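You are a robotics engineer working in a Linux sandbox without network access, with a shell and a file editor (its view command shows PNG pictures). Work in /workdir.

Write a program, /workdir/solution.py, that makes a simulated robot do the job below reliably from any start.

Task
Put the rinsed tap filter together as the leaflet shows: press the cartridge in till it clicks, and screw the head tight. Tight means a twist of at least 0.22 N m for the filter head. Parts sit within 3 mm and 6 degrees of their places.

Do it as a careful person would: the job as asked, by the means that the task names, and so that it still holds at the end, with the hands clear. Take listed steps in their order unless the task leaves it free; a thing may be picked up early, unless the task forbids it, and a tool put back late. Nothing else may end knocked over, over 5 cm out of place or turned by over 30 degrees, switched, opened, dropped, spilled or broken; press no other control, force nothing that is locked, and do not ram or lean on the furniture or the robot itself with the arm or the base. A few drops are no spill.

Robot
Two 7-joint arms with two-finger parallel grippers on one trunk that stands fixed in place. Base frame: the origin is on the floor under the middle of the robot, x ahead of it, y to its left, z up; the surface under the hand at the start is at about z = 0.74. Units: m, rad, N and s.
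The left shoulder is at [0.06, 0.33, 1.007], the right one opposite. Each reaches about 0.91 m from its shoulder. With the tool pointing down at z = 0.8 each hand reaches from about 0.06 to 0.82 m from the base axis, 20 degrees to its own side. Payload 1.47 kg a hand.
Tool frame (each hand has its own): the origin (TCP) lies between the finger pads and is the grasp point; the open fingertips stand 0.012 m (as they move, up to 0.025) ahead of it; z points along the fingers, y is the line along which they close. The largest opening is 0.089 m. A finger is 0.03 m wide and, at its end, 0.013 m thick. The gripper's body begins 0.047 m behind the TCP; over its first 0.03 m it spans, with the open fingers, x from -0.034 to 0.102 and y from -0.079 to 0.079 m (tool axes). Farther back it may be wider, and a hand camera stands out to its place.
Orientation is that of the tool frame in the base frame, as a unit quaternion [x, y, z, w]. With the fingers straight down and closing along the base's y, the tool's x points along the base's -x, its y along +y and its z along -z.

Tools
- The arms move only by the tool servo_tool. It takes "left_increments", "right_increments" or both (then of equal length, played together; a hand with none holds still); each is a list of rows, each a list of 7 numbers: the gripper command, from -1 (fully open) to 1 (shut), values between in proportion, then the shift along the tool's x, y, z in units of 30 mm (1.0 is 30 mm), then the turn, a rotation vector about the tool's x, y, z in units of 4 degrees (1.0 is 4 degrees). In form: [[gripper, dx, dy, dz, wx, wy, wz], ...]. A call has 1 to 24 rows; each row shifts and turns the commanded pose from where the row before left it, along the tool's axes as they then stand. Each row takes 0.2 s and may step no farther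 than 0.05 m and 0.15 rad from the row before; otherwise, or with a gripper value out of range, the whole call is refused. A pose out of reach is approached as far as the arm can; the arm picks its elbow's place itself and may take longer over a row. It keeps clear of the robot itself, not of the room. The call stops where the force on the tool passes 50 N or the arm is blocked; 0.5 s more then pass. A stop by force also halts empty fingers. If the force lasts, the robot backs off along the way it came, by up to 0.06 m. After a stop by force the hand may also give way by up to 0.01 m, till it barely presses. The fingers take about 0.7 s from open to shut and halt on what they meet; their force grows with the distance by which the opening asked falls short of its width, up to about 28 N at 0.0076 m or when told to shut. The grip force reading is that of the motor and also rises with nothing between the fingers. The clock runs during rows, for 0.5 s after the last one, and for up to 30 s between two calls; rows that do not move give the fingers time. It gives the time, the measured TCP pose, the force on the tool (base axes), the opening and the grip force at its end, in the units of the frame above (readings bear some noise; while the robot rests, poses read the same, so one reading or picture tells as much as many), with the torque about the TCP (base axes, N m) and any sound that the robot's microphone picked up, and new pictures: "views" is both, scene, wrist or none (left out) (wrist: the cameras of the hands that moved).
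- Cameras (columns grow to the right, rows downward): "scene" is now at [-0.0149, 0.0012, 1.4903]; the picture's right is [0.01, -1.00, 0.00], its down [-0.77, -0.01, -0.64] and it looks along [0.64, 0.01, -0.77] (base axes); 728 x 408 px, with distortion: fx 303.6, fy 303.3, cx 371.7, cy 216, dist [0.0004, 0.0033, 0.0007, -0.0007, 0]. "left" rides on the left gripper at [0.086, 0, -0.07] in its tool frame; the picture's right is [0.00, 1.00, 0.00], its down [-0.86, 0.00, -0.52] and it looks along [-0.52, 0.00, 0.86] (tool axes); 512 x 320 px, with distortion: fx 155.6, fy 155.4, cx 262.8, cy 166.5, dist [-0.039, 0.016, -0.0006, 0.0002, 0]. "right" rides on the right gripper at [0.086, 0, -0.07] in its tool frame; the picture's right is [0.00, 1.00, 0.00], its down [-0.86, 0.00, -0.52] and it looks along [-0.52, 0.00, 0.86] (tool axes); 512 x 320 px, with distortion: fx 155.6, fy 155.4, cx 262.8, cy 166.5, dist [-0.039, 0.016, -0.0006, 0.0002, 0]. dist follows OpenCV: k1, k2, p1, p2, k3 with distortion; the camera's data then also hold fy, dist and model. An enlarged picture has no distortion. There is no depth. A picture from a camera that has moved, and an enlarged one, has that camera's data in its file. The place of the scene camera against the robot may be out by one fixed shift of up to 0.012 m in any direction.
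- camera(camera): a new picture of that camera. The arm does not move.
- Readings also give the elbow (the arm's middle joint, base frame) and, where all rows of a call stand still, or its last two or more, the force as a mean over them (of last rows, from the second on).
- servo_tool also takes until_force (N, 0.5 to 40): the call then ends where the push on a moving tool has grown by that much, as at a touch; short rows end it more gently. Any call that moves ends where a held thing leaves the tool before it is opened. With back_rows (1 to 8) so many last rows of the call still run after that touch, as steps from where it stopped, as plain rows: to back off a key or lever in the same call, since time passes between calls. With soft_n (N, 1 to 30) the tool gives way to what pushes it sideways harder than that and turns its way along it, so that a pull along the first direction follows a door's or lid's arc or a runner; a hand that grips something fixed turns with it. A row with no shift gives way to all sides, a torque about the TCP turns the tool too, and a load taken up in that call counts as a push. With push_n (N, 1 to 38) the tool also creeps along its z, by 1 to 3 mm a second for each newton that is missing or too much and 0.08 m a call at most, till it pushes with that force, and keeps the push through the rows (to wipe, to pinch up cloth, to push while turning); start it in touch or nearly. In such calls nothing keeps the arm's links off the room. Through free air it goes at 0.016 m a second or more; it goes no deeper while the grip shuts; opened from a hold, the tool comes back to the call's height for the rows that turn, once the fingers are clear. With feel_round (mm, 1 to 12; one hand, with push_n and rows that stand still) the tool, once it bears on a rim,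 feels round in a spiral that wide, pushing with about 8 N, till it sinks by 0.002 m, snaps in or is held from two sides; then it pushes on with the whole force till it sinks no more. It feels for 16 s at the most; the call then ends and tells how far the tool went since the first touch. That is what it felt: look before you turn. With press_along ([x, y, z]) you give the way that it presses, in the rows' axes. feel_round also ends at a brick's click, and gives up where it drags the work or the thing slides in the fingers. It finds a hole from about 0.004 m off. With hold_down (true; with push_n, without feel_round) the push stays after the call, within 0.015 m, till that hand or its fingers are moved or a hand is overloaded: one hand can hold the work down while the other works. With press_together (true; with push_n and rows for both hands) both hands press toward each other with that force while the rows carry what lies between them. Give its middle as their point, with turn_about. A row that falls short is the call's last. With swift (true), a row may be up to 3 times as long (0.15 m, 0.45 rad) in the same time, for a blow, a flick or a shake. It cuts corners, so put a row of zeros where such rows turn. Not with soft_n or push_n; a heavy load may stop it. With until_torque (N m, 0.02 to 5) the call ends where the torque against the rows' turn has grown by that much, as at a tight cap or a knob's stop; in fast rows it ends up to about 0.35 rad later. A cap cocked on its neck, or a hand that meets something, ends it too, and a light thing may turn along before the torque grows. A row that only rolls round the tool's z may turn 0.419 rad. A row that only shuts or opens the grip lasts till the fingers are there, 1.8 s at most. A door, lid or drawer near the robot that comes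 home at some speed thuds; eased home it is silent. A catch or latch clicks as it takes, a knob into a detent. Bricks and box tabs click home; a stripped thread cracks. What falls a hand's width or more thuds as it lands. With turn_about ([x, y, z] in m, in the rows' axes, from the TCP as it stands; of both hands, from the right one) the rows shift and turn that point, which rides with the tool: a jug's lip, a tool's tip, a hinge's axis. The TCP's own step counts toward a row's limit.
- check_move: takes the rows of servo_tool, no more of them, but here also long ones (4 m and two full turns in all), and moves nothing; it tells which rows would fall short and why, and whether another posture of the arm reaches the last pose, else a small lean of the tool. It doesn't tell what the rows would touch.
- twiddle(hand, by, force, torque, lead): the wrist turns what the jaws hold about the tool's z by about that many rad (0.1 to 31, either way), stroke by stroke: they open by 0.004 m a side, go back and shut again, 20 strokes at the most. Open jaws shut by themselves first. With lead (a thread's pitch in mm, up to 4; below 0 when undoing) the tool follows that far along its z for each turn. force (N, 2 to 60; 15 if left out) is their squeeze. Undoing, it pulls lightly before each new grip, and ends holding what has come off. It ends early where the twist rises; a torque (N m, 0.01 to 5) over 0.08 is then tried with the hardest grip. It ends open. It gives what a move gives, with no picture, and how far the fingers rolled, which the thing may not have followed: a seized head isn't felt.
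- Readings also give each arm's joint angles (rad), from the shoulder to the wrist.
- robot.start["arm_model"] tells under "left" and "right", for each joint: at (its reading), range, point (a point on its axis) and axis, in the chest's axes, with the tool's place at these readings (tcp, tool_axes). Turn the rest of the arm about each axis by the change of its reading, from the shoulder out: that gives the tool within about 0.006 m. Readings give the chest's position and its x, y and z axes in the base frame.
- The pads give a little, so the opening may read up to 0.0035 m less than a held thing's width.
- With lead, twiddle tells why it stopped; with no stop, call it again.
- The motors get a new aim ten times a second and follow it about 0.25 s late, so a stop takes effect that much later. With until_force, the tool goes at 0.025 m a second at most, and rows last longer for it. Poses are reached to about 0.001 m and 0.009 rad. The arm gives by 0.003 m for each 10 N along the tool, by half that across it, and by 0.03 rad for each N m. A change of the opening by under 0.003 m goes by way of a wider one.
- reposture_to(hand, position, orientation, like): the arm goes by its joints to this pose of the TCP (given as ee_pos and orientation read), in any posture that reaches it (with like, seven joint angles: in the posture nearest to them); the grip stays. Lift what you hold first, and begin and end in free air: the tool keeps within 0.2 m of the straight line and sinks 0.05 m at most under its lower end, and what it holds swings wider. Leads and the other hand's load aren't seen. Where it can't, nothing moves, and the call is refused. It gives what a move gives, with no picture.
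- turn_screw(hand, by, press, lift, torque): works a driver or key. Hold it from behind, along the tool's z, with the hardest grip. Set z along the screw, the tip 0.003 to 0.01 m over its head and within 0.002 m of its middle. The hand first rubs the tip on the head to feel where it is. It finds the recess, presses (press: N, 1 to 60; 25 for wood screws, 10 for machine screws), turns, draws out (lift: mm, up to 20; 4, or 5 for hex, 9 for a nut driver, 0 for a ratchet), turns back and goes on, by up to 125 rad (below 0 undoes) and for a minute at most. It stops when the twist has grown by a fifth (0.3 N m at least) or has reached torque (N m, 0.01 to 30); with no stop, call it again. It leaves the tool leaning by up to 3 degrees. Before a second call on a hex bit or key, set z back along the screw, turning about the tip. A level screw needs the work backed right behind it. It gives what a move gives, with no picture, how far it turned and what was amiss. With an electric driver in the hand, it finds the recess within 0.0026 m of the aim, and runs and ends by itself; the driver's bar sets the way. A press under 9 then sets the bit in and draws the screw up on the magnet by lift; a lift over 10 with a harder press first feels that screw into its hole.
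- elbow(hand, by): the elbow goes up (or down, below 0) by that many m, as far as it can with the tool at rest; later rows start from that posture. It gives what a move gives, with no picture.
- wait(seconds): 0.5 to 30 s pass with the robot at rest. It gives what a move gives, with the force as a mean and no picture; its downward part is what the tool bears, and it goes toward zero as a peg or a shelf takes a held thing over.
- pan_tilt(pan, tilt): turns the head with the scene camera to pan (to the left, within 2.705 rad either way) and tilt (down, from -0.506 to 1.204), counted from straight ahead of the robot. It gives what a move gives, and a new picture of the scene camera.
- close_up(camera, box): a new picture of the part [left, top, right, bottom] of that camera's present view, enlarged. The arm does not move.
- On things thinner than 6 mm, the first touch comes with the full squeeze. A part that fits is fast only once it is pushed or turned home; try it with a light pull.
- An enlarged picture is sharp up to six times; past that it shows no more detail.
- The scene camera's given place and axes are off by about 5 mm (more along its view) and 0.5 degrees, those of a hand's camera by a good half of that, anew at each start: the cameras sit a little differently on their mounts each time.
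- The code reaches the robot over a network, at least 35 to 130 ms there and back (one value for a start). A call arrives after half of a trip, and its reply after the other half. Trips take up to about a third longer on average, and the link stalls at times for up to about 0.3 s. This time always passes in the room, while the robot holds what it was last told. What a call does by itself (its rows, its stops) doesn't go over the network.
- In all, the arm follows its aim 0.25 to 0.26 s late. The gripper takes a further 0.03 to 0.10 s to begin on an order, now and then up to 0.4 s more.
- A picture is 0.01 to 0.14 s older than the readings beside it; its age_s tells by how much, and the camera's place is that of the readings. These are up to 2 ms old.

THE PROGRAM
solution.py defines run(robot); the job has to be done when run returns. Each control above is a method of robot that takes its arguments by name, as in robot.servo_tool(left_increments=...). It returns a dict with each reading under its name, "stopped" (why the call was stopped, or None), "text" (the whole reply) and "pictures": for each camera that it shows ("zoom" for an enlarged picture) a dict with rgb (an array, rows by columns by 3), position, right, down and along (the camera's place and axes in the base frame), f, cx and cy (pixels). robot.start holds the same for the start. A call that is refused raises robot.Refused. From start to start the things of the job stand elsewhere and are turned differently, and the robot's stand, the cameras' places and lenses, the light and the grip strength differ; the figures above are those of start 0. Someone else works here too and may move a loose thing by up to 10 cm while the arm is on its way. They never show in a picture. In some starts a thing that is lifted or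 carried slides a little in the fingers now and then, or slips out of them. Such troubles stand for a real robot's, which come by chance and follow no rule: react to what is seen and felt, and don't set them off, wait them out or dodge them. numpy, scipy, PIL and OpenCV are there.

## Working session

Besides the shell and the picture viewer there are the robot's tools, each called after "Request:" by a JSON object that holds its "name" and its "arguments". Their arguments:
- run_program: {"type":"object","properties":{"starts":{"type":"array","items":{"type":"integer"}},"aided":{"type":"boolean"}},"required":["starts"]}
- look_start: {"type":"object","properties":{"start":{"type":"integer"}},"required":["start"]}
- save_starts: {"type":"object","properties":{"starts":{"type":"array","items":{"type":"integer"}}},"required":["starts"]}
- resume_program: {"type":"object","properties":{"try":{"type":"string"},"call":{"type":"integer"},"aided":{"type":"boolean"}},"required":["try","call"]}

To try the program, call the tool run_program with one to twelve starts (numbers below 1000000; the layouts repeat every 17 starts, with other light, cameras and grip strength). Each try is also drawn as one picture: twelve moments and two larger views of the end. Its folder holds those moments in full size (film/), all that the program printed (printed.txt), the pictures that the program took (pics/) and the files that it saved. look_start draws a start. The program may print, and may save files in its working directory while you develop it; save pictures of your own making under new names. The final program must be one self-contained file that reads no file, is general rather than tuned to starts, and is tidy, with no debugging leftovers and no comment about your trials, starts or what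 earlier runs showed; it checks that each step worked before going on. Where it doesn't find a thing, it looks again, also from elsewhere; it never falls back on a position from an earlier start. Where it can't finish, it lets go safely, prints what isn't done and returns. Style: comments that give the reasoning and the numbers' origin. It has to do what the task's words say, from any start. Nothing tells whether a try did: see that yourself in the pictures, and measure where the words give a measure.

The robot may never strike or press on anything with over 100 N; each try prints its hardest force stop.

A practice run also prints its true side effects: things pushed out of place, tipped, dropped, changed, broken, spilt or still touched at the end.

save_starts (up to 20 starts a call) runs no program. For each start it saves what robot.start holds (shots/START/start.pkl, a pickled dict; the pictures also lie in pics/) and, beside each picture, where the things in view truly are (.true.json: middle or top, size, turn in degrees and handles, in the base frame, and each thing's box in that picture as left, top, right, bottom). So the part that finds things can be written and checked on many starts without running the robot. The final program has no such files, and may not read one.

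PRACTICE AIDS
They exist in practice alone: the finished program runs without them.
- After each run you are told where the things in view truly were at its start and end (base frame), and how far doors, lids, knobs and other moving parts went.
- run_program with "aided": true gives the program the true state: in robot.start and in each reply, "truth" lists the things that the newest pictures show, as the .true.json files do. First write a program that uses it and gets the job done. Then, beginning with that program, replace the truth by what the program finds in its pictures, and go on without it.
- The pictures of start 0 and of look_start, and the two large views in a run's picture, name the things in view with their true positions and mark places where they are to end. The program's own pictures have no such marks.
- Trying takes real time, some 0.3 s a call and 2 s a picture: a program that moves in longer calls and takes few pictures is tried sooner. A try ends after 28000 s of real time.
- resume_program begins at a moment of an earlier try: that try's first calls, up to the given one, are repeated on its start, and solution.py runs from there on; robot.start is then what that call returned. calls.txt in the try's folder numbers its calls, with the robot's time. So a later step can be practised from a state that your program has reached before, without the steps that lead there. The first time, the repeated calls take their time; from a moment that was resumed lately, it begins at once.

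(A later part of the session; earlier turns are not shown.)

```bash
cd /workdir && cat src/a_geometry.py src/b_shapes.py src/c_vision.py
```

```text
import contextlib
import functools
import math

import cv2
import numpy as np
from scipy.spatial.transform import Rotation

MM = 0.001
UP = np.array([0.0, 0.0, 1.0])


class Setback(Exception):
    """A step went wrong in a way that a new look and a new attempt may mend."""


class GiveUp(Exception):
    """The job cannot be finished."""


# ---------------------------------------------------------------- geometry
# Poses are 4 x 4 matrices; most helpers also take stacks of their arguments.

def unit(v):
    v = np.asarray(v, float)
    return v / np.linalg.norm(v, axis=-1, keepdims=True)


def rot(vector):
    return Rotation.from_rotvec(vector).as_matrix()


def rotvec(matrix):
    return Rotation.from_matrix(matrix).as_rotvec()


def angle(a, b):
    """Angle between two unit vectors, in degrees."""
    return math.degrees(math.acos(float(np.clip(np.dot(a, b), -1, 1))))


def swing(a, b):
    """The shortest rotation that takes the unit vector a to b."""
    across = np.cross(a, b)
    size = np.linalg.norm(across)
    return rot(across / size * math.atan2(size, np.dot(a, b))) if size > 1e-9 else np.eye(3)


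def frame_of(axis, toward=None):
    """Axes (as columns) whose z is the given axis and whose x leans to 'toward'."""
    if toward is None or np.linalg.norm(np.cross(axis, toward)) < 1e-6:
        toward = np.eye(3)[np.argmin(np.abs(axis))]
    y = unit(np.cross(axis, toward))
    return np.column_stack([np.cross(y, axis), y, axis])


def pose_of(axes=np.eye(3), origin=(0, 0, 0)):
    pose = np.zeros(np.broadcast_shapes(np.shape(axes)[:-2], np.shape(origin)[:-1]) + (4, 4))
    pose[..., :3, :3], pose[..., :3, 3], pose[..., 3, 3] = axes, origin, 1
    return pose


def about(point, turn):
    """The motion that turns about a point."""
    return pose_of(turn, point - turn @ point)


def shifted(pose, shift):
    return pose_of(pose[..., :3, :3], pose[..., :3, 3] + shift)


def carried(pose, points):
    return points @ np.swapaxes(pose[..., :3, :3], -1, -2) + pose[..., None, :3, 3]


def grid(*ranges):
    """All combinations of the given values, one to a row."""
    return np.stack(np.meshgrid(*ranges, indexing='ij'), axis=-1).reshape(-1, len(ranges)).astype(float)


def ramp(x, low, high):
    return np.clip((x - low) / (high - low), 0, 1)


def outside(over):
    """Signed distance to a solid, from how far a point is beyond each pair of its faces."""
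    return np.linalg.norm(np.maximum(over, 0), axis=-1) + np.minimum(over.max(axis=-1), 0)


class Box:
    """A box between two corners, given in the frame of a pose."""

    def __init__(self, low, high, pose=pose_of()):
        self.low, self.high, self.pose = np.minimum(low, high), np.maximum(low, high), pose

    def local(self, points):
        return (points - self.pose[:3, 3]) @ self.pose[:3, :3]

    def gap(self, points):
        local = self.local(points)
        return outside(np.maximum(self.low - local, local - self.high))

    def distance(self, eye, rays):
        """How far each ray runs before it meets the box."""
        ends = (np.array([self.low, self.high]) - self.local(eye))[:, None] / (rays @ self.pose[:3, :3] + 1e-12)
        enter, leave = ends.min(axis=0).max(axis=1), ends.max(axis=0).min(axis=1)
        return np.where((enter < leave) & (enter > 0), enter, np.inf)

    def skin(self, spacing):
        """Points on its faces."""
        points = grid(*[np.linspace(a, b, math.ceil((b - a) / spacing) + 1) for a, b in zip(self.low, self.high)])
        return carried(self.pose, points[np.any((points == self.low) | (points == self.high), axis=1)])




# ---------------------------------------------------------------- the parts

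class Shape:
    """A body of revolution. The outline runs round its half section, counter-clockwise:
    (radius, height over the foot, colour of the stretch that begins there), in mm."""

    def __init__(self, name, colour, outline, two_way=False):
        self.name, self.colour, self.two_way = name, colour, two_way
        self.corners = np.array([c[:2] for c in outline]) * MM
        self.next = np.roll(self.corners, -1, axis=0)
        self.colours = np.array([c[2] for c in outline] + ['air'])
        self.radius, self.length = self.corners.max(axis=0)
        run = unit(self.next - self.corners)
        self.normals = np.column_stack([run[:, 1], -run[:, 0]])

    def hit(self, eye, rays):
        """Distance and colour at which each unit ray first meets the shape (its own axes)."""
        # A stretch is the cone  n_r * r + n_z * z = k; squared, that is quadratic along a ray.
        n_r, n_z = self.normals.T
        k = (self.normals * self.corners).sum(axis=1) - n_z * eye[2]
        dz = rays[:, 2:] * n_z
        a = n_r ** 2 * (rays[:, :2] ** 2).sum(axis=1, keepdims=True) - dz ** 2
        b = n_r ** 2 * (rays[:, :2] @ eye[:2])[:, None] + k * dz
        c = n_r ** 2 * (eye[:2] @ eye[:2]) - k ** 2
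        flat = np.abs(n_r) < 1e-9
        run = self.next - self.corners
        best = np.full(a.shape, np.inf)
        with np.errstate(all='ignore'):
            root = np.where(flat, 0, np.sqrt(b * b - a * c))
            for t in ((-b - root) / a, (-b + root) / a):
                r = np.hypot(eye[0] + t * rays[:, :1], eye[1] + t * rays[:, 1:2]) - self.corners[:, 0]
                z = eye[2] + t * rays[:, 2:] - self.corners[:, 1]
                share = (r * run[:, 0] + z * run[:, 1]) / (run ** 2).sum(axis=1)
                met = (t > 0) & (share >= 0) & (share <= 1) & (np.abs(r * n_r + z * n_z) < 1e-6)
                best = np.where(met & (t < best), t, best)
        distance = best.min(axis=1)
        return distance, self.colours[np.where(np.isfinite(distance), best.argmin(axis=1), -1)]

    def contours(self, eye, spacing):
        """Points and tangents of the corner circles and side outlines that an eye in the x-z
        plane can see."""
        points, tangents = [], []
        outward = unit(self.normals + np.roll(self.normals, 1, axis=0))
        lift = 0.03 * MM    # off the surface, so that a point does not hide itself
        for (r, z), end, normal, out in zip(self.corners, self.next, self.normals, outward):
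            if r > 0:
                turn = np.linspace(0, 2 * np.pi, int(2 * np.pi * r / spacing) + 4, endpoint=False)
                cos, sin = np.cos(turn), np.sin(turn)
                r1, z1 = (r, z) + lift * out
                points.append(np.column_stack([r1 * cos, r1 * sin, z1 + 0 * cos]))
                tangents.append(np.column_stack([-sin, cos, 0 * cos]))
            if normal[0] > 0.1:
                cos = (r + normal[1] / normal[0] * (z - eye[2])) / max(eye[0], 1e-9)
                if abs(cos) < 1:
                    run = end - (r, z)
                    count = int(np.hypot(*run) / spacing) + 1
                    line = (r, z) + lift * normal + (np.arange(count)[:, None] + 0.5) / count * run
                    for sin in (math.sqrt(1 - cos ** 2), -math.sqrt(1 - cos ** 2)):
                        spread = np.array([[cos, sin, 0], [0, 0, 1]])
                        points.append(line @ spread)
                        tangents.append(np.tile(unit(run @ spread), (count, 1)))
        points, tangents = np.vstack(points), np.vstack(tangents)
        reach = np.linalg.norm(points - eye, axis=1)
        seen = self.hit(eye, (points - eye) / reach[:, None])[0] > reach
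        return points[seen], tangents[seen]


# Outlines as measured in close-ups. 'mixed' surfaces (the sleeve's ribs and gauze, the bowl's
# hexagon, dark bores) have no colour to rely on.
BOWL = Shape('bowl', 'white', [
    (0, 0, 'mixed'), (31, 0, 'mixed'), (31, 12, 'mixed'), (27, 12.1, 'mixed'), (27, 18, 'bright'),
    (27, 50, 'bright'), (23.3, 50, 'bright'), (23.3, 64, 'bright'), (20.4, 64, 'shade'), (20.4, 6, 'shade'),
    (0, 6, 'shade')])
CARTRIDGE = Shape('cartridge', 'orange', [
    (0, 10, 'mixed'), (6.5, 10, 'blue'), (6.5, 0, 'blue'), (14.8, 0, 'blue'), (14.7, 10, 'orange'),
    (14.7, 66, 'blue'), (15, 70, 'blue'), (10, 75, 'blue'), (6.6, 75, 'blue'), (6.6, 83, 'blue'), (0, 83, 'mixed')])
SLEEVE = Shape('sleeve', 'green', [
    (16.2, 0, 'green'), (19.1, 0, 'green'), (19.1, 8, 'green'), (18.4, 8, 'mixed'), (18.4, 32, 'green'),
    (19.1, 32, 'green'), (19.1, 40, 'green'), (18.4, 40, 'mixed'), (18.4, 64, 'green'), (19.1, 64, 'green'),
    (19.1, 72, 'green'), (16.2, 72, 'green'), (16.2, 64, 'mixed'), (16.2, 8, 'green')], two_way=True)
RING = Shape('ring', 'red', [
    (24.3, 0, 'red'), (28.3, 0, 'red'), (28.3, 4, 'red'), (24.3, 4, 'red')], two_way=True)
HEAD = Shape('head', 'blue', [
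    (24, 0, 'blue'), (28, 0, 'blue'), (28.1, 33, 'blue'), (27.8, 37, 'blue'), (26.2, 40, 'blue'), (21, 42.3, 'blue'),
    (13.9, 42.3, 'black'), (13.9, 55, 'black'), (9, 55, 'black'), (9, 42, 'mixed'), (0, 42, 'mixed'), (0, 38, 'blue'),
    (24, 38, 'blue')])


class Body:
    """A shape at a place: the middle of its foot, and its axis from foot to top."""

    def __init__(self, shape, foot, axis=UP):
        self.shape, self.foot, self.axis = shape, np.array(foot, float), unit(axis)

    def at(self, height):
        return self.foot + height * self.axis

    @property
    def middle(self):
        return self.at(self.shape.length / 2)

    @property
    def frame(self):
        return pose_of(frame_of(self.axis, UP), self.foot)

    def moved(self, motion):
        return Body(self.shape, motion[:3, :3] @ self.foot + motion[:3, 3], motion[:3, :3] @ self.axis)

    def shifted(self, shift):
        return Body(self.shape, self.foot + shift, self.axis)

    def reversed(self):
        return Body(self.shape, self.at(self.shape.length), -self.axis)

    def onto(self, other):
        """The least motion that brings this body to the other's place."""
        return shifted(about(self.middle, swing(self.axis, other.axis)), other.middle - self.middle)

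    def skin(self):
        """Points on its corner circles and halfway between them."""
        r, z = np.vstack([self.shape.corners, (self.shape.corners + self.shape.next) / 2]).T
        turn = np.linspace(0, 2 * np.pi, 12, endpoint=False)[:, None]
        points = np.stack([r * np.cos(turn), r * np.sin(turn), z + 0 * turn], axis=-1)
        return carried(self.frame, points.reshape(-1, 3))

    def gap(self, points):
        """Signed distance to the cylinder round it."""
        offset = points - self.middle
        along = offset @ self.axis
        out = np.sqrt(np.maximum((offset ** 2).sum(axis=-1) - along ** 2, 0))
        return outside(np.stack([out - self.shape.radius, np.abs(along) - self.shape.length / 2], axis=-1))

    def hit(self, eye, rays):
        axes = frame_of(self.axis)
        return self.shape.hit((eye - self.foot) @ axes, rays @ axes)

    def distance(self, eye, rays):
        return self.hit(eye, rays)[0]




# ---------------------------------------------------------------- pictures

class View:
    """A picture with its camera. 'tint' is the colour of the grey plate in that camera."""

    def __init__(self, picture, tint=(1, 1, 1)):
        self.rgb = picture['rgb'].astype(np.float32) / np.float32(tint)
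        self.size = np.array(self.rgb.shape[1::-1])
        self.eye = np.array(picture['position'], float)
        self.axes = Rotation.from_matrix(
            np.column_stack([picture['right'], picture['down'], picture['along']])).as_matrix()
        self.focal = np.array([picture['f'], picture.get('fy', picture['f'])])
        self.centre = np.array([picture['cx'], picture['cy']])
        self.dist = picture.get('dist')
        self.blockers = []      # things that may stand between this camera and a part
        self._scores = {}

    def correct(self, error):
        """Moves the camera by a mounting error (shift, turn) given in its own axes."""
        self.eye = self.eye + self.axes @ error[:3]
        self.axes = self.axes @ rot(error[3:])
        return self

    def depth(self, points):
        return (points - self.eye) @ self.axes[:, 2]

    def pixel(self, points, error=None):
        local = (points - self.eye) @ self.axes
        if error is not None:
            local = (local - error[:3]) @ rot(error[3:])
        xy = local[..., :2] / np.maximum(local[..., 2:], 1e-3)
        if self.dist is not None:
            k1, k2, p1, p2, k3 = self.dist
            x, y = xy[..., 0], xy[..., 1]
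            r2 = x * x + y * y
            gain = 1 + r2 * (k1 + r2 * (k2 + r2 * k3))
            xy = np.stack([x * gain + 2 * p1 * x * y + p2 * (r2 + 2 * x * x),
                           y * gain + 2 * p2 * x * y + p1 * (r2 + 2 * y * y)], axis=-1)
        return self.centre + self.focal * xy

    def rays(self, pixels):
        xy = (pixels - self.centre) / self.focal
        if self.dist is not None:
            xy = cv2.undistortPoints(xy.reshape(-1, 1, 2), np.eye(3), np.array(self.dist)).reshape(-1, 2)
        return unit(np.column_stack([xy, np.ones(len(xy))]) @ self.axes.T)

    def inside(self, pixels, margin=0):
        return np.all((pixels >= margin) & (pixels <= self.size - 1 - margin), axis=-1)

    def colour_at(self, points):
        """The usual colour at those of the points that are in the picture."""
        pixels = self.pixel(points)
        return np.median(sample(self.rgb, pixels[self.inside(pixels)]), axis=0)

    def score(self, colour):
        """How much each pixel looks like the colour, 0 to 1."""
        if colour not in self._scores:
            # Logs of colour ratios do not depend on shading; the offset calms dark pixels. Each
            # ramp runs from just outside the surroundings' values to just inside the part's.
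            red, green, blue = np.moveaxis(np.log(cv2.GaussianBlur(self.rgb, (0, 0), 0.7) + 8), -1, 0)
            warm, cool, light = red - green, blue - green, (red + green + blue) / 3
            light = light - np.median(light)
            self._scores[colour] = {
                'blue': lambda: ramp(cool, 0.15, 0.4),
                'green': lambda: ramp(np.minimum(-warm, -cool), 0.1, 0.35),
                'red': lambda: ramp(warm, 0.35, 0.7) * ramp(cool, -0.6, -0.4),
                'orange': lambda: ramp(np.minimum(1.4 * warm, -cool), 0.12, 0.28) * ramp(-warm, -0.65, -0.45),
                'white': lambda: ramp(red - np.median(red), 0.25, 0.5) * ramp(cool, -0.35, -0.25),
                'grey': lambda: ramp(warm, -0.17, -0.06) * ramp(-light, -0.25, -0.1),
                'bright': lambda: light / 0.3,      # only its steps count
            }[colour]().astype(np.float32)
        return self._scores[colour]

    def blocked(self, points):
        reach = np.linalg.norm(points - self.eye, axis=1)
        rays = (points - self.eye) / reach[:, None]
        hidden = np.zeros(len(points), bool)
        for thing in self.blockers:
            hidden |= thing.distance(self.eye, rays) < reach - 0.7 * MM
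        return hidden


def sample(image, pixels):
    """Bilinear look-up at an array of pixel places of any shape."""
    flat = pixels.reshape(-1, 2).astype(np.float32)
    padded = np.resize(flat, (len(flat) // 1024 + 1, 1024, 2))
    values = cv2.remap(image, padded, None, cv2.INTER_LINEAR, borderMode=cv2.BORDER_REPLICATE)
    return values.reshape(-1, *image.shape[2:])[:len(flat)].reshape(*pixels.shape[:-1], *image.shape[2:])


class Edges:
    """The colour edges that a body should show in a view, paired with the edges that are there."""

    def __init__(self, view, body, search):
        axes = frame_of(body.axis, view.eye - body.foot)
        eye = (view.eye - body.foot) @ axes
        self.view = view
        self.scale = max(view.depth(body.middle), 0.03) / view.focal[0]     # metres a pixel
        local, tangents = body.shape.contours(eye, max(1.5 * MM, 2 * self.scale))
        points = body.foot + local @ axes.T
        pixels = view.pixel(points)
        along = unit(view.pixel(points + 0.1 * MM * tangents @ axes.T) - pixels + 1e-9)
        normals = np.column_stack([-along[:, 1], along[:, 0]])

        # Keep the contours that have a sure colour on one side and another on the far side,
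        # with the normal pointing away from the sure colour.
        step = max(0.8, 0.6 * MM / self.scale)
        sides = [body.shape.hit(eye, view.rays(pixels + s * step * normals) @ axes)[1] for s in (-1, 1)]
        vague = ('air', 'mixed', 'black', 'shade')
        swap = np.isin(sides[0], vague)
        colours = np.where(swap, sides[1], sides[0])
        normals[swap] *= -1
        keep = (sides[0] != sides[1]) & ~np.isin(colours, vague) & view.inside(pixels, 4)
        if body.shape is BOWL:
            keep &= (sides[0] != 'mixed') & (sides[1] != 'mixed')
        for s in (-1.5, 1.5):
            keep &= ~view.blocked(points + s * MM * normals @ view.axes[:, :2].T)
        points, pixels, normals, colours = points[keep], pixels[keep], normals[keep], colours[keep]
        self.sure = ((sides[0] != 'mixed') & (sides[1] != 'mixed'))[keep]

        # Along each normal, take the nearest place where that colour ends.
        span = int(np.clip(search / self.scale, 3, 60))
        width = 3 if self.scale < 0.6 * MM else 2
        offsets = np.arange(-span - width, span + width + 1)
        lines = pixels[:, None] + offsets[:, None] * normals[:, None]
        profile = np.zeros(lines.shape[:2])
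        for colour in np.unique(colours):
            profile[colours == colour] = sample(view.score(colour), lines[colours == colour])
        total = np.cumsum(np.pad(profile, ((0, 0), (1, 0))), axis=1)
        at = np.arange(width, len(offsets) - width)
        drop = (total[:, at] - total[:, at - width] - total[:, at + width + 1] + total[:, at + 1]) / width
        best = np.argmax(np.minimum(drop, 0.9) * (1 - 0.35 * np.abs(offsets[at]) / span), axis=1)
        self.found = drop[np.arange(len(best)), best] > 0.45
        spots = pixels + offsets[at][best, None] * normals

        # To a fraction of a pixel: where the colour is halfway between that of the two sides.
        fine = np.arange(-width - 1, width + 1.1, 0.5)
        for _ in range(2):
            rgb = sample(view.rgb, spots[:, None] + fine[:, None] * normals[:, None])
            near, far = rgb[:, :2].mean(axis=1), rgb[:, -2:].mean(axis=1)
            change = np.abs(np.einsum('nkc,nc->nk', np.diff(rgb, axis=1), near - far)) ** 2 + 1e-6
            middle = change @ (fine[1:] + fine[:-1]) / 2 / change.sum(axis=1)
            spots = spots + middle[:, None] * normals
        self.points, self.spots, self.normals = points, spots, normals

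    def misses(self, points=None, error=None):
        """How far each model edge is from the edge found, in pixels."""
        pixels = self.view.pixel(self.points if points is None else points, error)
        return ((pixels - self.spots) * self.normals).sum(axis=1)


def fit(body, views, searches=(6, 3, 1.5, 1), trust=(20 * MM, 0.5), mount=False):
    """Moves the body until its edges lie on those in the views. 'searches' are the distances (mm)
    searched in successive rounds, 'trust' the spread allowed to the given place and axis. With
    'mount', the cameras' common mounting error is fitted too, and the views are corrected by it.
    Returns the body, the share of its edges that were found in place, and that error."""
    first, error = body, np.zeros(6)
    # The hand cameras sit within about 3 mm and 0.3 degrees of their given places.
    spread = np.concatenate([np.ones(3) * trust[0], np.full(2, trust[1])] + [np.full(3, 3 * MM), np.full(3, 0.006)] * mount)
    for search in searches:
        edges = [Edges(view, body, search * MM) for view in views]
        found = np.concatenate([e.found for e in edges])
        if found.sum() < 12:
            return body, 0.0, error
        tolerance = np.concatenate([np.full(len(e.found), max(0.5, 0.2 * search * MM / e.scale)) for e in edges])
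        pivot, across = body.middle, frame_of(body.axis)[:, :2]

        def misses(x):
            turn = rot(across @ x[3:5])
            return np.concatenate([e.misses((e.points - pivot) @ turn.T + pivot + x[:3], x[5:] if mount else None)
                                   for e in edges])

        drift = np.concatenate([pivot - first.middle, np.cross(first.axis, body.axis) @ across, error[:6 * mount]])
        x = np.zeros(len(spread))
        slope = np.column_stack([(misses(1e-5 * unit_step) - misses(x)) / 1e-5 for unit_step in np.eye(len(x))])
        for round_ in range(6):
            miss = misses(x)
            # Cauchy weights; neighbouring edges err alike, so ten count as one against the prior.
            weight = found / (1 + (miss / (tolerance * max(1, 3 - round_))) ** 2) / tolerance ** 2 / 10
            x = x - np.linalg.solve(slope.T @ (slope * weight[:, None]) + np.diag(spread ** -2.0),
                                    slope.T @ (weight * miss) + (x + drift) / spread ** 2)
        body = body.moved(about(pivot, rot(across @ x[3:5]))).shifted(x[:3])
        if mount:
            error = error + x[5:]
            for view in views:
                view.correct(x[5:])
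    limit = np.concatenate([np.full(len(e.found), max(1.0, 0.5 * MM / e.scale)) for e in edges])
    sure = np.concatenate([e.sure for e in edges])
    if mount:
        x[5:] = 0
    good = found & (np.abs(misses(x)) < limit)
    return body, good[sure].sum() / max(sure.sum(), 20), error
```

```bash
cd /workdir && cat src/d_search.py src/e_arm.py
```

```text
def likeness(view, body, shifts):
    """For each shift of the body: how much of it shows its colours, less how much of its
    surroundings does. 1 is a perfect match."""
    span = math.hypot(body.shape.radius, body.shape.length / 2) + 6 * MM
    steps = np.arange(-span, span, 2 * MM)
    points = body.middle + grid(steps, steps) @ frame_of(unit(body.middle - view.eye))[:, :2].T
    rays = unit(points - view.eye)
    distance, colours = body.hit(view.eye, rays)
    solid = np.isfinite(distance)
    points[solid] = view.eye + distance[solid, None] * rays[solid]
    near = cv2.dilate(solid.reshape(len(steps), -1).astype(np.uint8), np.ones((7, 7))).ravel() > 0
    points, colours = points[near], np.where(colours == 'bright', 'white', colours)[near]
    pixels = view.pixel(points)
    seen = view.inside(pixels) & ~view.blocked(points)
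    slides = view.pixel(body.middle + shifts) - view.pixel(body.middle)

    def mean(colour, where):
        chosen = pixels[seen & where]
        chosen = chosen[np.linspace(0, len(chosen) - 1, min(len(chosen), 150)).astype(int)]
        return sample(view.score(colour), chosen + slides[:, None]).sum(axis=1) / max(len(chosen), 20)

    own = [c for c in ('white', 'orange', 'green', 'red', 'blue') if np.any(colours == c)]
    others = ~np.isin(colours, ('mixed', 'shade'))
    return sum(mean(c, colours == c) - mean(c, others & (colours != c)) for c in own) / max(len(own), 1) + 0 * shifts[:, 0]


def confirm(view, guess, searches=(5, 3, 1.5, 1)):
    """Fits a body to the view from a near guess. Returns it and how sure that is, 0 to 1."""
    body, quality, _ = fit(guess, [view], searches, trust=(8 * MM, 0.25))
    return body, (quality + likeness(view, body, np.zeros((1, 3)))[0]) / 2


def best_of(view, guesses, tried=3, allowed=lambda points: True):
    """The surest fit from the best matching guesses, each a body and the shifts that it may have."""
    rated = []
    for body, shifts in guesses:
        match = likeness(view, body, shifts) * allowed(body.middle + shifts)
        rated.append((match.max(), body.shifted(shifts[np.argmax(match)])))
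    fits = [confirm(view, body) for match, body in sorted(rated, key=lambda r: -r[0])[:tried] if match > 0.25]
    return max(fits, key=lambda f: f[1], default=(None, 0.0))


def resting_axes(shape):
    """The ways in which a shape can rest on a flat surface."""
    axes = [UP] if shape.two_way else [UP, -UP]
    if shape is not RING:
        axes += [rot(UP * math.radians(a))[:, 0] for a in range(0, 180 if shape.two_way else 360, 15)]
    return axes


def search(shape, view, bench):
    """Looks for a shape anywhere in the view. Returns the best body and how sure that is (0 to 1)."""
    # Seeds: the places on the table, as seen from above, that show most of the shape's colour.
    xs, ys = np.arange(*REACH_X, 2.5 * MM), np.arange(*REACH_Y, 2.5 * MM)
    places = grid(xs, ys, [bench.table + shape.length / 2])
    pixels = view.pixel(places)
    amount = sample(view.score(shape.colour), pixels) * view.inside(pixels) * (view.depth(places) > 0)
    amount = cv2.GaussianBlur(amount.reshape(len(xs), -1).astype(np.float32), (0, 0), shape.radius / (3 * MM)).ravel()
    amount *= ~bench.behind_leaflet(places, 2 * shape.radius)       # its drawings have the same colours
    near, shifts = np.arange(-6, 7, 3) * MM, np.arange(-30, 31, 3) * MM
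    guesses = [(body, grid(near, near, near)) for body in bench.on_bowl(shape)]
    for _ in range(5):
        seed = places[np.argmax(amount)]
        if amount.max() < 0.04:
            break
        amount *= np.linalg.norm(places - seed, axis=1) > 0.05
        for axis in resting_axes(shape):
            body = Body(shape, seed - axis * shape.length / 2, axis)
            guesses.append((bench.rested(body, view.eye), grid(shifts, shifts, [0])))
    return best_of(view, guesses, 4, lambda points: ~bench.behind_leaflet(points, 0))


def find_sheet(view, colour, sides, xs, ys, yaws):
    """The pose (a shift and a yaw) at which the sides of a sheet best part its colour from what
    lies round it, and that contrast. A side is (from, to, outward) in the sheet's frame."""
    line = np.vstack([np.linspace(a, b, 20) for a, b, _ in sides])
    out = np.repeat([side[2] for side in sides], 20, axis=0)
    steps = np.array([xs[1] - xs[0], ys[1] - ys[0], yaws[1] - yaws[0]])
    places = grid(xs, ys, yaws)
    for band in (20, 10, 5, 3, 3):
        poses = pose_of(rot(places[:, 2:] * UP), places * (1, 1, 0))
        pattern = np.vstack([line + share * band * MM * out for share in (-1, -0.4, 0.4, 1)])
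        signs = np.repeat([1, -1], len(pattern) // 2) * 2 / len(pattern)
        contrast = np.concatenate([sample(view.score(colour), view.pixel(carried(some, pattern))) @ signs
                                   for some in np.array_split(poses, len(poses) // 1000 + 1)])
        best = np.argmax(contrast)
        steps = steps / 2.5
        places = places[best] + grid(*[np.arange(-3, 4)] * 3) * steps
    return poses[best], contrast[best]


# ---------------------------------------------------------------- the bench

TABLE = 0.74                                    # given; corrected once the bowl is measured
REACH_X, REACH_Y = (0.28, 0.95), (-0.55, 0.55)  # the part of the table that is searched
# The fixtures, as measured in pictures: the plate with the bowl's socket in its middle, two rails
# that hold the ring 8 mm up, and the leaflet, an A3 sheet that leans back on a stand.
PLATE = np.array([0.11, 0.18, 0.010])           # half sides, thickness
SOCKET = Shape('socket', None, [(0, 0, 'mixed'), (42, 0, 'mixed'), (42, 12, 'mixed'), (0, 12, 'mixed')])
RAILS = np.array([0.022, 0.036, 0.008])         # half sides of the pair, height
LEAFLET_HALF, LEAFLET_HIGH, LEAFLET_LEAN = 0.21, 0.297, math.radians(27)
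# Height of each part's foot over the bowl's when it is home: the bowl's floor, its shoulder,
# the ring's top.
SEAT = {CARTRIDGE: 6 * MM, SLEEVE: 6 * MM, RING: 50 * MM, HEAD: 54 * MM}


class Bench:
    """What is known of the table and the things on it."""

    def __init__(self, view):
        """Finds the plate and the leaflet in a view from the robot's head."""
        self.table, self.bowl, self.rails = TABLE, None, None
        self.parts = {}         # where each loose part was last seen
        self.fitted = []        # the shapes that are home
        x, y, top = PLATE + TABLE * UP
        sides = [((s * x, -y, top), (s * x, y, top), (s, 0, 0)) for s in (-1, 1)]
        sides += [((-x, s * y, top), (x, s * y, top), (0, s, 0)) for s in (-1, 1)]
        self.plate, plate_sure = find_sheet(view, 'grey', sides, np.arange(0.36, 0.85, 0.02),
                                            np.arange(-0.36, 0.37, 0.02), np.radians(np.arange(-90, 90, 10)))
        # Only the leaflet's lower third is seen against the table.
        slope = rot([0, LEAFLET_LEAN, 0])[:, 2]
        feet = [np.array([0, s * LEAFLET_HALF, TABLE]) for s in (-1, 1)]
        sides = [(feet[0], feet[1], -slope)] * 2 + [(f, f + 0.1 * slope, (0, np.sign(f[1]), 0)) for f in feet]
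        self.leaflet, leaflet_sure = find_sheet(view, 'white', sides, np.arange(0.5, 1.1, 0.02),
                                                np.arange(-0.44, 0.45, 0.02), np.radians(np.arange(-50, 51, 6)))
        bowl = Body(BOWL, self.plate[:3, 3] + top * UP)
        shifts = grid(*[np.arange(-20, 21, 2) * MM] * 2, [0])
        match = likeness(view, bowl, shifts)
        bowl, _, _ = fit(bowl.shifted(shifts[np.argmax(match)]), [view], (4, 2), trust=(5 * MM, 0.001))
        self.bowl = self.rested(bowl, view.eye)
        self.sure = min(plate_sure, leaflet_sure, match.max())

    def anchor(self, bowl):
        """Moves all that is known so that it agrees with a better measure of the bowl."""
        shift = bowl.foot - self.bowl.foot
        self.bowl, self.table = bowl, self.table + shift[2]
        self.plate[:2, 3] = bowl.foot[:2]
        self.leaflet[:2, 3] += shift[:2]
        self.parts = {shape: body.shifted(shift) for shape, body in self.parts.items()}
        return shift

    def put_rails_under(self, ring):
        self.rails = Box(RAILS * (-1, -1, 0), RAILS + (self.table + PLATE[2]) * UP,
                         pose_of(self.plate[:3, :3], ring.foot * (1, 1, 0)))

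    def plate_points(self):
        return carried(self.plate, grid(np.linspace(-0.9, 0.9, 15), np.linspace(-0.9, 0.9, 25), [1]) * PLATE) + self.table * UP

    def slab(self, pad=0.0):
        return Box((-PLATE[0] - pad, -PLATE[1] - pad, 0), (PLATE[0] + pad, PLATE[1] + pad, self.table + PLATE[2]), self.plate)

    def floor(self, points):
        """Height of the surface under the points."""
        height = np.full(points.shape[:-1], self.table)
        for box in filter(None, (self.slab(), self.rails)):
            height[np.all(np.abs(box.local(points)[..., :2]) < box.high[:2], axis=-1)] = box.high[2]
        return height

    def rested(self, body, eye):
        """The body slid along the line of sight, on which one picture is vague, till it lies on something."""
        sight = unit(body.middle - eye)
        for _ in range(2):
            skin = body.skin()
            body = body.shifted(sight / sight[2] * np.max(self.floor(skin) - skin[:, 2]))
        return body

    def behind_leaflet(self, points, margin):
        local = (points - self.leaflet[:3, 3]) @ self.leaflet[:3, :3]
        return (local[..., 0] > margin) & (np.abs(local[..., 1]) < LEAFLET_HALF + 0.6 * local[..., 0])

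    def on_bowl(self, shape):
        """Places at which a part may sit on the bowl: home, or caught higher up."""
        return [Body(shape, self.bowl.at(SEAT[shape] + up * MM)) for up in (0, 10, 20, 30)]

    def is_on_bowl(self, body):
        offset = body.middle - self.bowl.foot
        return np.hypot(*offset[:2]) < BOWL.radius and offset[2] > 0.03

    def clear_of_filter(self, shape):
        """How far over its seat a part is 15 mm clear of what is built so far."""
        top = max([BOWL.length] + [SEAT[s] + s.length for s in self.fitted])
        return top - SEAT[shape] + 15 * MM

    def bodies(self, without=()):
        """The bowl and the parts. Leaving out the bowl leaves out all that is fitted to it."""
        built = [self.bowl] + [Body(s, self.bowl.at(SEAT[s])) for s in self.fitted]
        return [b for b in built * (BOWL not in without) + list(self.parts.values()) if b.shape not in without]

    def obstacles(self, without=()):
        """The low fixtures, and everything else. The sheet is taken 6 mm nearer than it is seen."""
        leaning = self.leaflet @ pose_of(rot([0, LEAFLET_LEAN, 0]), self.table * UP)
        side = LEAFLET_HALF + 0.01
        things = [Box((-6 * MM, -side, -0.01), (0.1, side, LEAFLET_HIGH + 0.01), leaning), Body(SOCKET, self.bowl.foot)]
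        return [box for box in (self.slab(2 * MM), self.rails) if box], things + self.bodies(without)


# ---------------------------------------------------------------- the arms

WIDEST = 0.089                                      # opening of the gripper
HANGING = frame_of(-UP, np.array([1.0, 0, 0]))      # tool down, camera ahead: the wrist in mid-range


def fingertip(opening):
    """How far the fingertips stand ahead of the TCP. They swing on 55 mm links; the other two
    numbers make this meet the given 12 mm when open and 25 mm at most."""
    return math.sqrt(0.055 ** 2 - (opening / 2 - 0.008) ** 2) - 0.0295


@functools.lru_cache
def hand_shape(opening):
    """The hand as boxes in the tool's frame (from its given sizes and from pictures of it), and
    points on the fingers and on the rest."""
    tip, y = fingertip(opening) / MM, opening / 2 / MM
    corners = [((-15, s * y, tip - 8), (15, s * (y + 9), tip)) for s in (-1, 1)]                # fingertips
    corners += [((-15, s * y, tip - 42), (15, s * (y + 13), tip - 8)) for s in (-1, 1)]         # fingers
    corners += [((-18, s * y, -95), (18, s * (y + 37), tip - 42)) for s in (-1, 1)]             # their links
    corners += [((-36, -50, -140), (36, 50, -45)), ((-40, -40, -200), (40, 40, -140)),          # body, wrist
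                ((36, -22, -125), (118, 22, -55)), ((-58, -25, -120), (-36, 25, -75))]          # camera, plug
    boxes = [Box(np.array(low) * MM, np.array(high) * MM) for low, high in corners]
    return (boxes, np.vstack([b.skin(12 * MM) for b in boxes[:4]]), np.vstack([b.skin(22 * MM) for b in boxes[4:]]))


class Chain:
    """An arm's kinematics, for postures with the elbow straight up (third joint at zero). The
    robot solves its own; these tell beforehand what is in easy reach, and by which way."""

    def __init__(self, start, side, tool):
        model = start['arm_model'][side]
        chest = pose_of(np.array(start['chest axes']).T, start['chest position'])
        self.zero, self.tool = np.array(model['at']), tool
        self.points = carried(chest, np.array(model['point']))
        self.axes = unit(np.array(model['axis']) @ chest[:3, :3].T)
        self.shoulder = self.points[0]
        self.sense = np.sign(self.axes[0, 2])       # the left arm is a mirror image
        # Keep 0.45 rad from the joints' ends, where the servo starts to swing the elbow round, and
        # clear of the two singular postures: straight elbow (0.4) and straight wrist (0).
        self.low, self.high = (np.array(model['range']) + (0.45, -0.45)).T
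        self.low[3], self.low[5] = 0.7, 0.25

    def forward(self, joints):
        """Tool poses, and the joints' points and axes, for rows of joint angles."""
        motion, points, axes = pose_of(origin=np.zeros((len(joints), 3))), [], []
        for point, axis, change in zip(self.points, self.axes, (joints - self.zero).T):
            points.append(motion[:, :3, :3] @ point + motion[:, :3, 3])
            axes.append(motion[:, :3, :3] @ axis)
            motion = motion @ about(point, rot(change[:, None] * axis))
        return motion @ self.tool, np.stack(points, axis=1), np.stack(axes, axis=1)

    def solve(self, poses):
        """Joint angles for a stack of poses (damped least squares), and which poses they reach."""
        lever = 0.25    # weighs the tool's direction against its place: the wrist is that far back
        place, way = poses[:, :3, 3], poses[:, :3, 2]
        joints = np.tile([0, 0.3, 0, 1.5, 0, 1.2, 0], (len(poses), 1))
        joints[:, 0] = self.sense * np.arctan2(*(place - lever * way - self.shoulder).T[1::-1])
        free = [0, 1, 3, 4, 5]
        for _ in range(14):
            tool, points, axes = self.forward(joints)
            miss = np.hstack([place - tool[:, :3, 3], lever * (way - tool[:, :3, 2])])
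            slope = np.concatenate([np.cross(axes, tool[:, None, :3, 3] - points),
                                    lever * np.cross(axes, tool[:, None, :3, 2])], axis=2)[:, free]
            step = np.linalg.solve(slope @ np.swapaxes(slope, 1, 2) + 2e-4 * np.eye(5), slope @ miss[..., None])
            joints[:, free] += np.clip(step[..., 0], -0.4, 0.4)
            joints = np.clip(joints, self.low, self.high)
        # The last joint only rolls the tool.
        x = np.einsum('nij,ni->nj', self.forward(joints)[0][:, :3, :3], poses[:, :3, 0])
        joints[:, 6] = self.sense * np.arctan2(x[:, 1], x[:, 0])
        return joints, (np.linalg.norm(miss, axis=1) < 1 * MM) & (np.abs(joints[:, 6]) < self.high[6])


class Link:
    """The robot, with its newest readings."""

    def __init__(self, robot):
        self.robot, self.readings = robot, dict(robot.start)
        self.sounds = ''        # all that the microphone has picked up

    def call(self, control, **arguments):
        try:
            reply = getattr(self.robot, control)(**arguments)
        except self.robot.Refused as why:
            raise Setback(f'{control} was refused: {why}')
        self.readings.update(reply)
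        self.sounds += f" {reply.get('heard') or ''}"
        return reply

    def close_up(self, camera, whole, points):
        """An enlarged picture that takes in the points; 'whole' is the camera's present view."""
        pixels = whole.pixel(points)
        low, high = pixels.min(axis=0), pixels.max(axis=0)
        half = whole.size / 2 * np.clip(np.max((high - low) / whole.size), 1 / 6, 1)
        middle = np.clip((low + high) / 2, half, whole.size - half)
        box = [int(v) for v in (*(middle - half), *(middle + half))]
        return self.call('close_up', camera=camera, box=box)['pictures']['zoom']


class Arm:
    """One arm with its gripper and camera. Every move starts from the measured pose."""

    def __init__(self, link, side):
        self.link, self.side = link, side
        self.chain = Chain(link.readings, side, self.pose)
        self.lens = View(link.readings['pictures'][side])
        self.mount = np.linalg.inv(self.pose) @ pose_of(self.lens.axes, self.lens.eye)
        self.mount_error, self.tint = np.zeros(6), np.ones(3)
        self.bowl = None        # where this arm's own readings put the bowl
        self.held = None        # the part in the fingers, in the tool's frame
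        self.asked = self.opening
        # Beside the work, out of the way of the other hand and of the head's camera.
        self.parking = pose_of(HANGING, (0.38, math.copysign(0.43, self.chain.shoulder[1]), 1.02))

    def read(self, name):
        return np.array(self.link.readings[f'{self.side}_{name}'])

    @property
    def pose(self):
        return pose_of(Rotation.from_quat(self.read('orientation')).as_matrix(), self.read('ee_pos'))

    @property
    def opening(self):
        return float(np.clip(round(float(self.read('opening')), 3), 0, WIDEST))

    def servo(self, steps, **options):
        """Plays steps (shift in m and turn in rad, in the tool's axes)."""
        rows = [[1 - 2 * self.asked / WIDEST, *(np.array(s[:3]) / 0.03), *(np.degrees(s[3:]) / 4)] for s in steps]
        reply = self.link.call('servo_tool', **{f'{self.side}_increments': np.array(rows).tolist()}, **options)
        if self.held is not None and self.opening < self.asked + 2 * MM:    # only empty fingers close that far
            name, self.held = self.held.shape.name, None
            raise Setback(f'the {name} slipped out of the fingers')
        return reply

    def follow(self, poses, pace=1.0, **options):
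        """Moves through the poses, at pace 1 by 0.17 m and 0.65 rad a second, till it is stopped or
        falls short. Returns the last reply."""
        while True:
            stops = [self.pose]
            for pose in poses:
                last = stops[-1]
                shift, turn = pose[:3, 3] - last[:3, 3], rotvec(last[:3, :3].T @ pose[:3, :3])
                count = max(1, math.ceil(max(np.linalg.norm(shift) / 0.035, np.linalg.norm(turn) / 0.13) / pace))
                stops += [shifted(last @ pose_of(rot(turn * i / count)), shift * i / count) for i in range(1, count + 1)]
            stops, poses = stops[:25], stops[25:]       # a call takes 24 rows
            steps = np.linalg.inv(stops[:-1]) @ stops[1:]
            reply = self.servo(np.hstack([steps[:, :3, 3], rotvec(steps[:, :3, :3])]), **options)
            if not poses or reply['stopped'] or not self.is_near(stops[-1]):
                return reply

    def is_near(self, pose):
        miss = np.linalg.inv(pose) @ self.pose
        return np.linalg.norm(miss[:3, 3]) < 15 * MM and np.linalg.norm(rotvec(miss[:3, :3])) < 0.07

    def move(self, *poses, pace=1.0):
        """A move through free air, which has to arrive."""
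        reply = self.follow(poses, pace)
        if reply['stopped'] or not self.is_near(poses[-1]):
            raise Setback(f'the {self.side} hand did not arrive ({reply["stopped"] or "out of reach"})')

    def feel(self, pose, force):
        """A slow move that ends where the push grows by that force. Tells whether it did."""
        return bool(self.follow([pose], 0.15, until_force=force)['stopped'])

    def settle(self, pose, within, point=(0, 0, 0)):
        """Trims the servo's sideways error of about 1 mm, which the readings show, at a point of the tool's frame."""
        for _ in range(5):
            step = np.linalg.inv(self.pose) @ pose
            turn = rotvec(step[:3, :3])
            if np.linalg.norm((carried(step, np.array([point]))[0] - point)[:2]) < within and np.linalg.norm(turn[:2]) < 0.01:
                break
            self.servo([0.7 * np.hstack([step[:3, 3], turn])])

    def press(self, force):
        """Pushes along the tool with that force for a moment. Then eases off, since under load
        the arm also bends sideways, by 2 mm or so."""
        self.servo(np.zeros((8, 6)), push_n=force)
        self.servo(np.zeros((6, 6)), push_n=1)

    def grip(self, opening):
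        self.asked = float(np.clip(opening, 0, WIDEST))
        return self.servo(np.zeros((1, 6)))

    def release(self, opening):
        self.held = None
        self.grip(opening)

    def look(self, point=None, radius=0.06):
        """A picture from the hand's camera, enlarged on a point if one is given."""
        self.link.call('wait', seconds=0.5)     # pictures lag, and the arm takes a moment to come to rest
        if point is None:
            picture = self.link.call('camera', camera=self.side)['pictures'][self.side]
        else:
            camera = self.pose @ self.mount
            self.lens.eye, self.lens.axes = camera[:3, 3], camera[:3, :3]
            across = frame_of(unit(point - self.lens.eye), camera[:3, 0])[:, :2].T
            picture = self.link.close_up(self.side, self.lens, point + radius * np.vstack([across, -across]))
        view = View(picture, self.tint).correct(self.mount_error)
        view.blockers = [Box(b.low - 0.5 * MM, b.high + 0.5 * MM, self.pose) for b in hand_shape(self.opening)[0][:6]]
        return view
```

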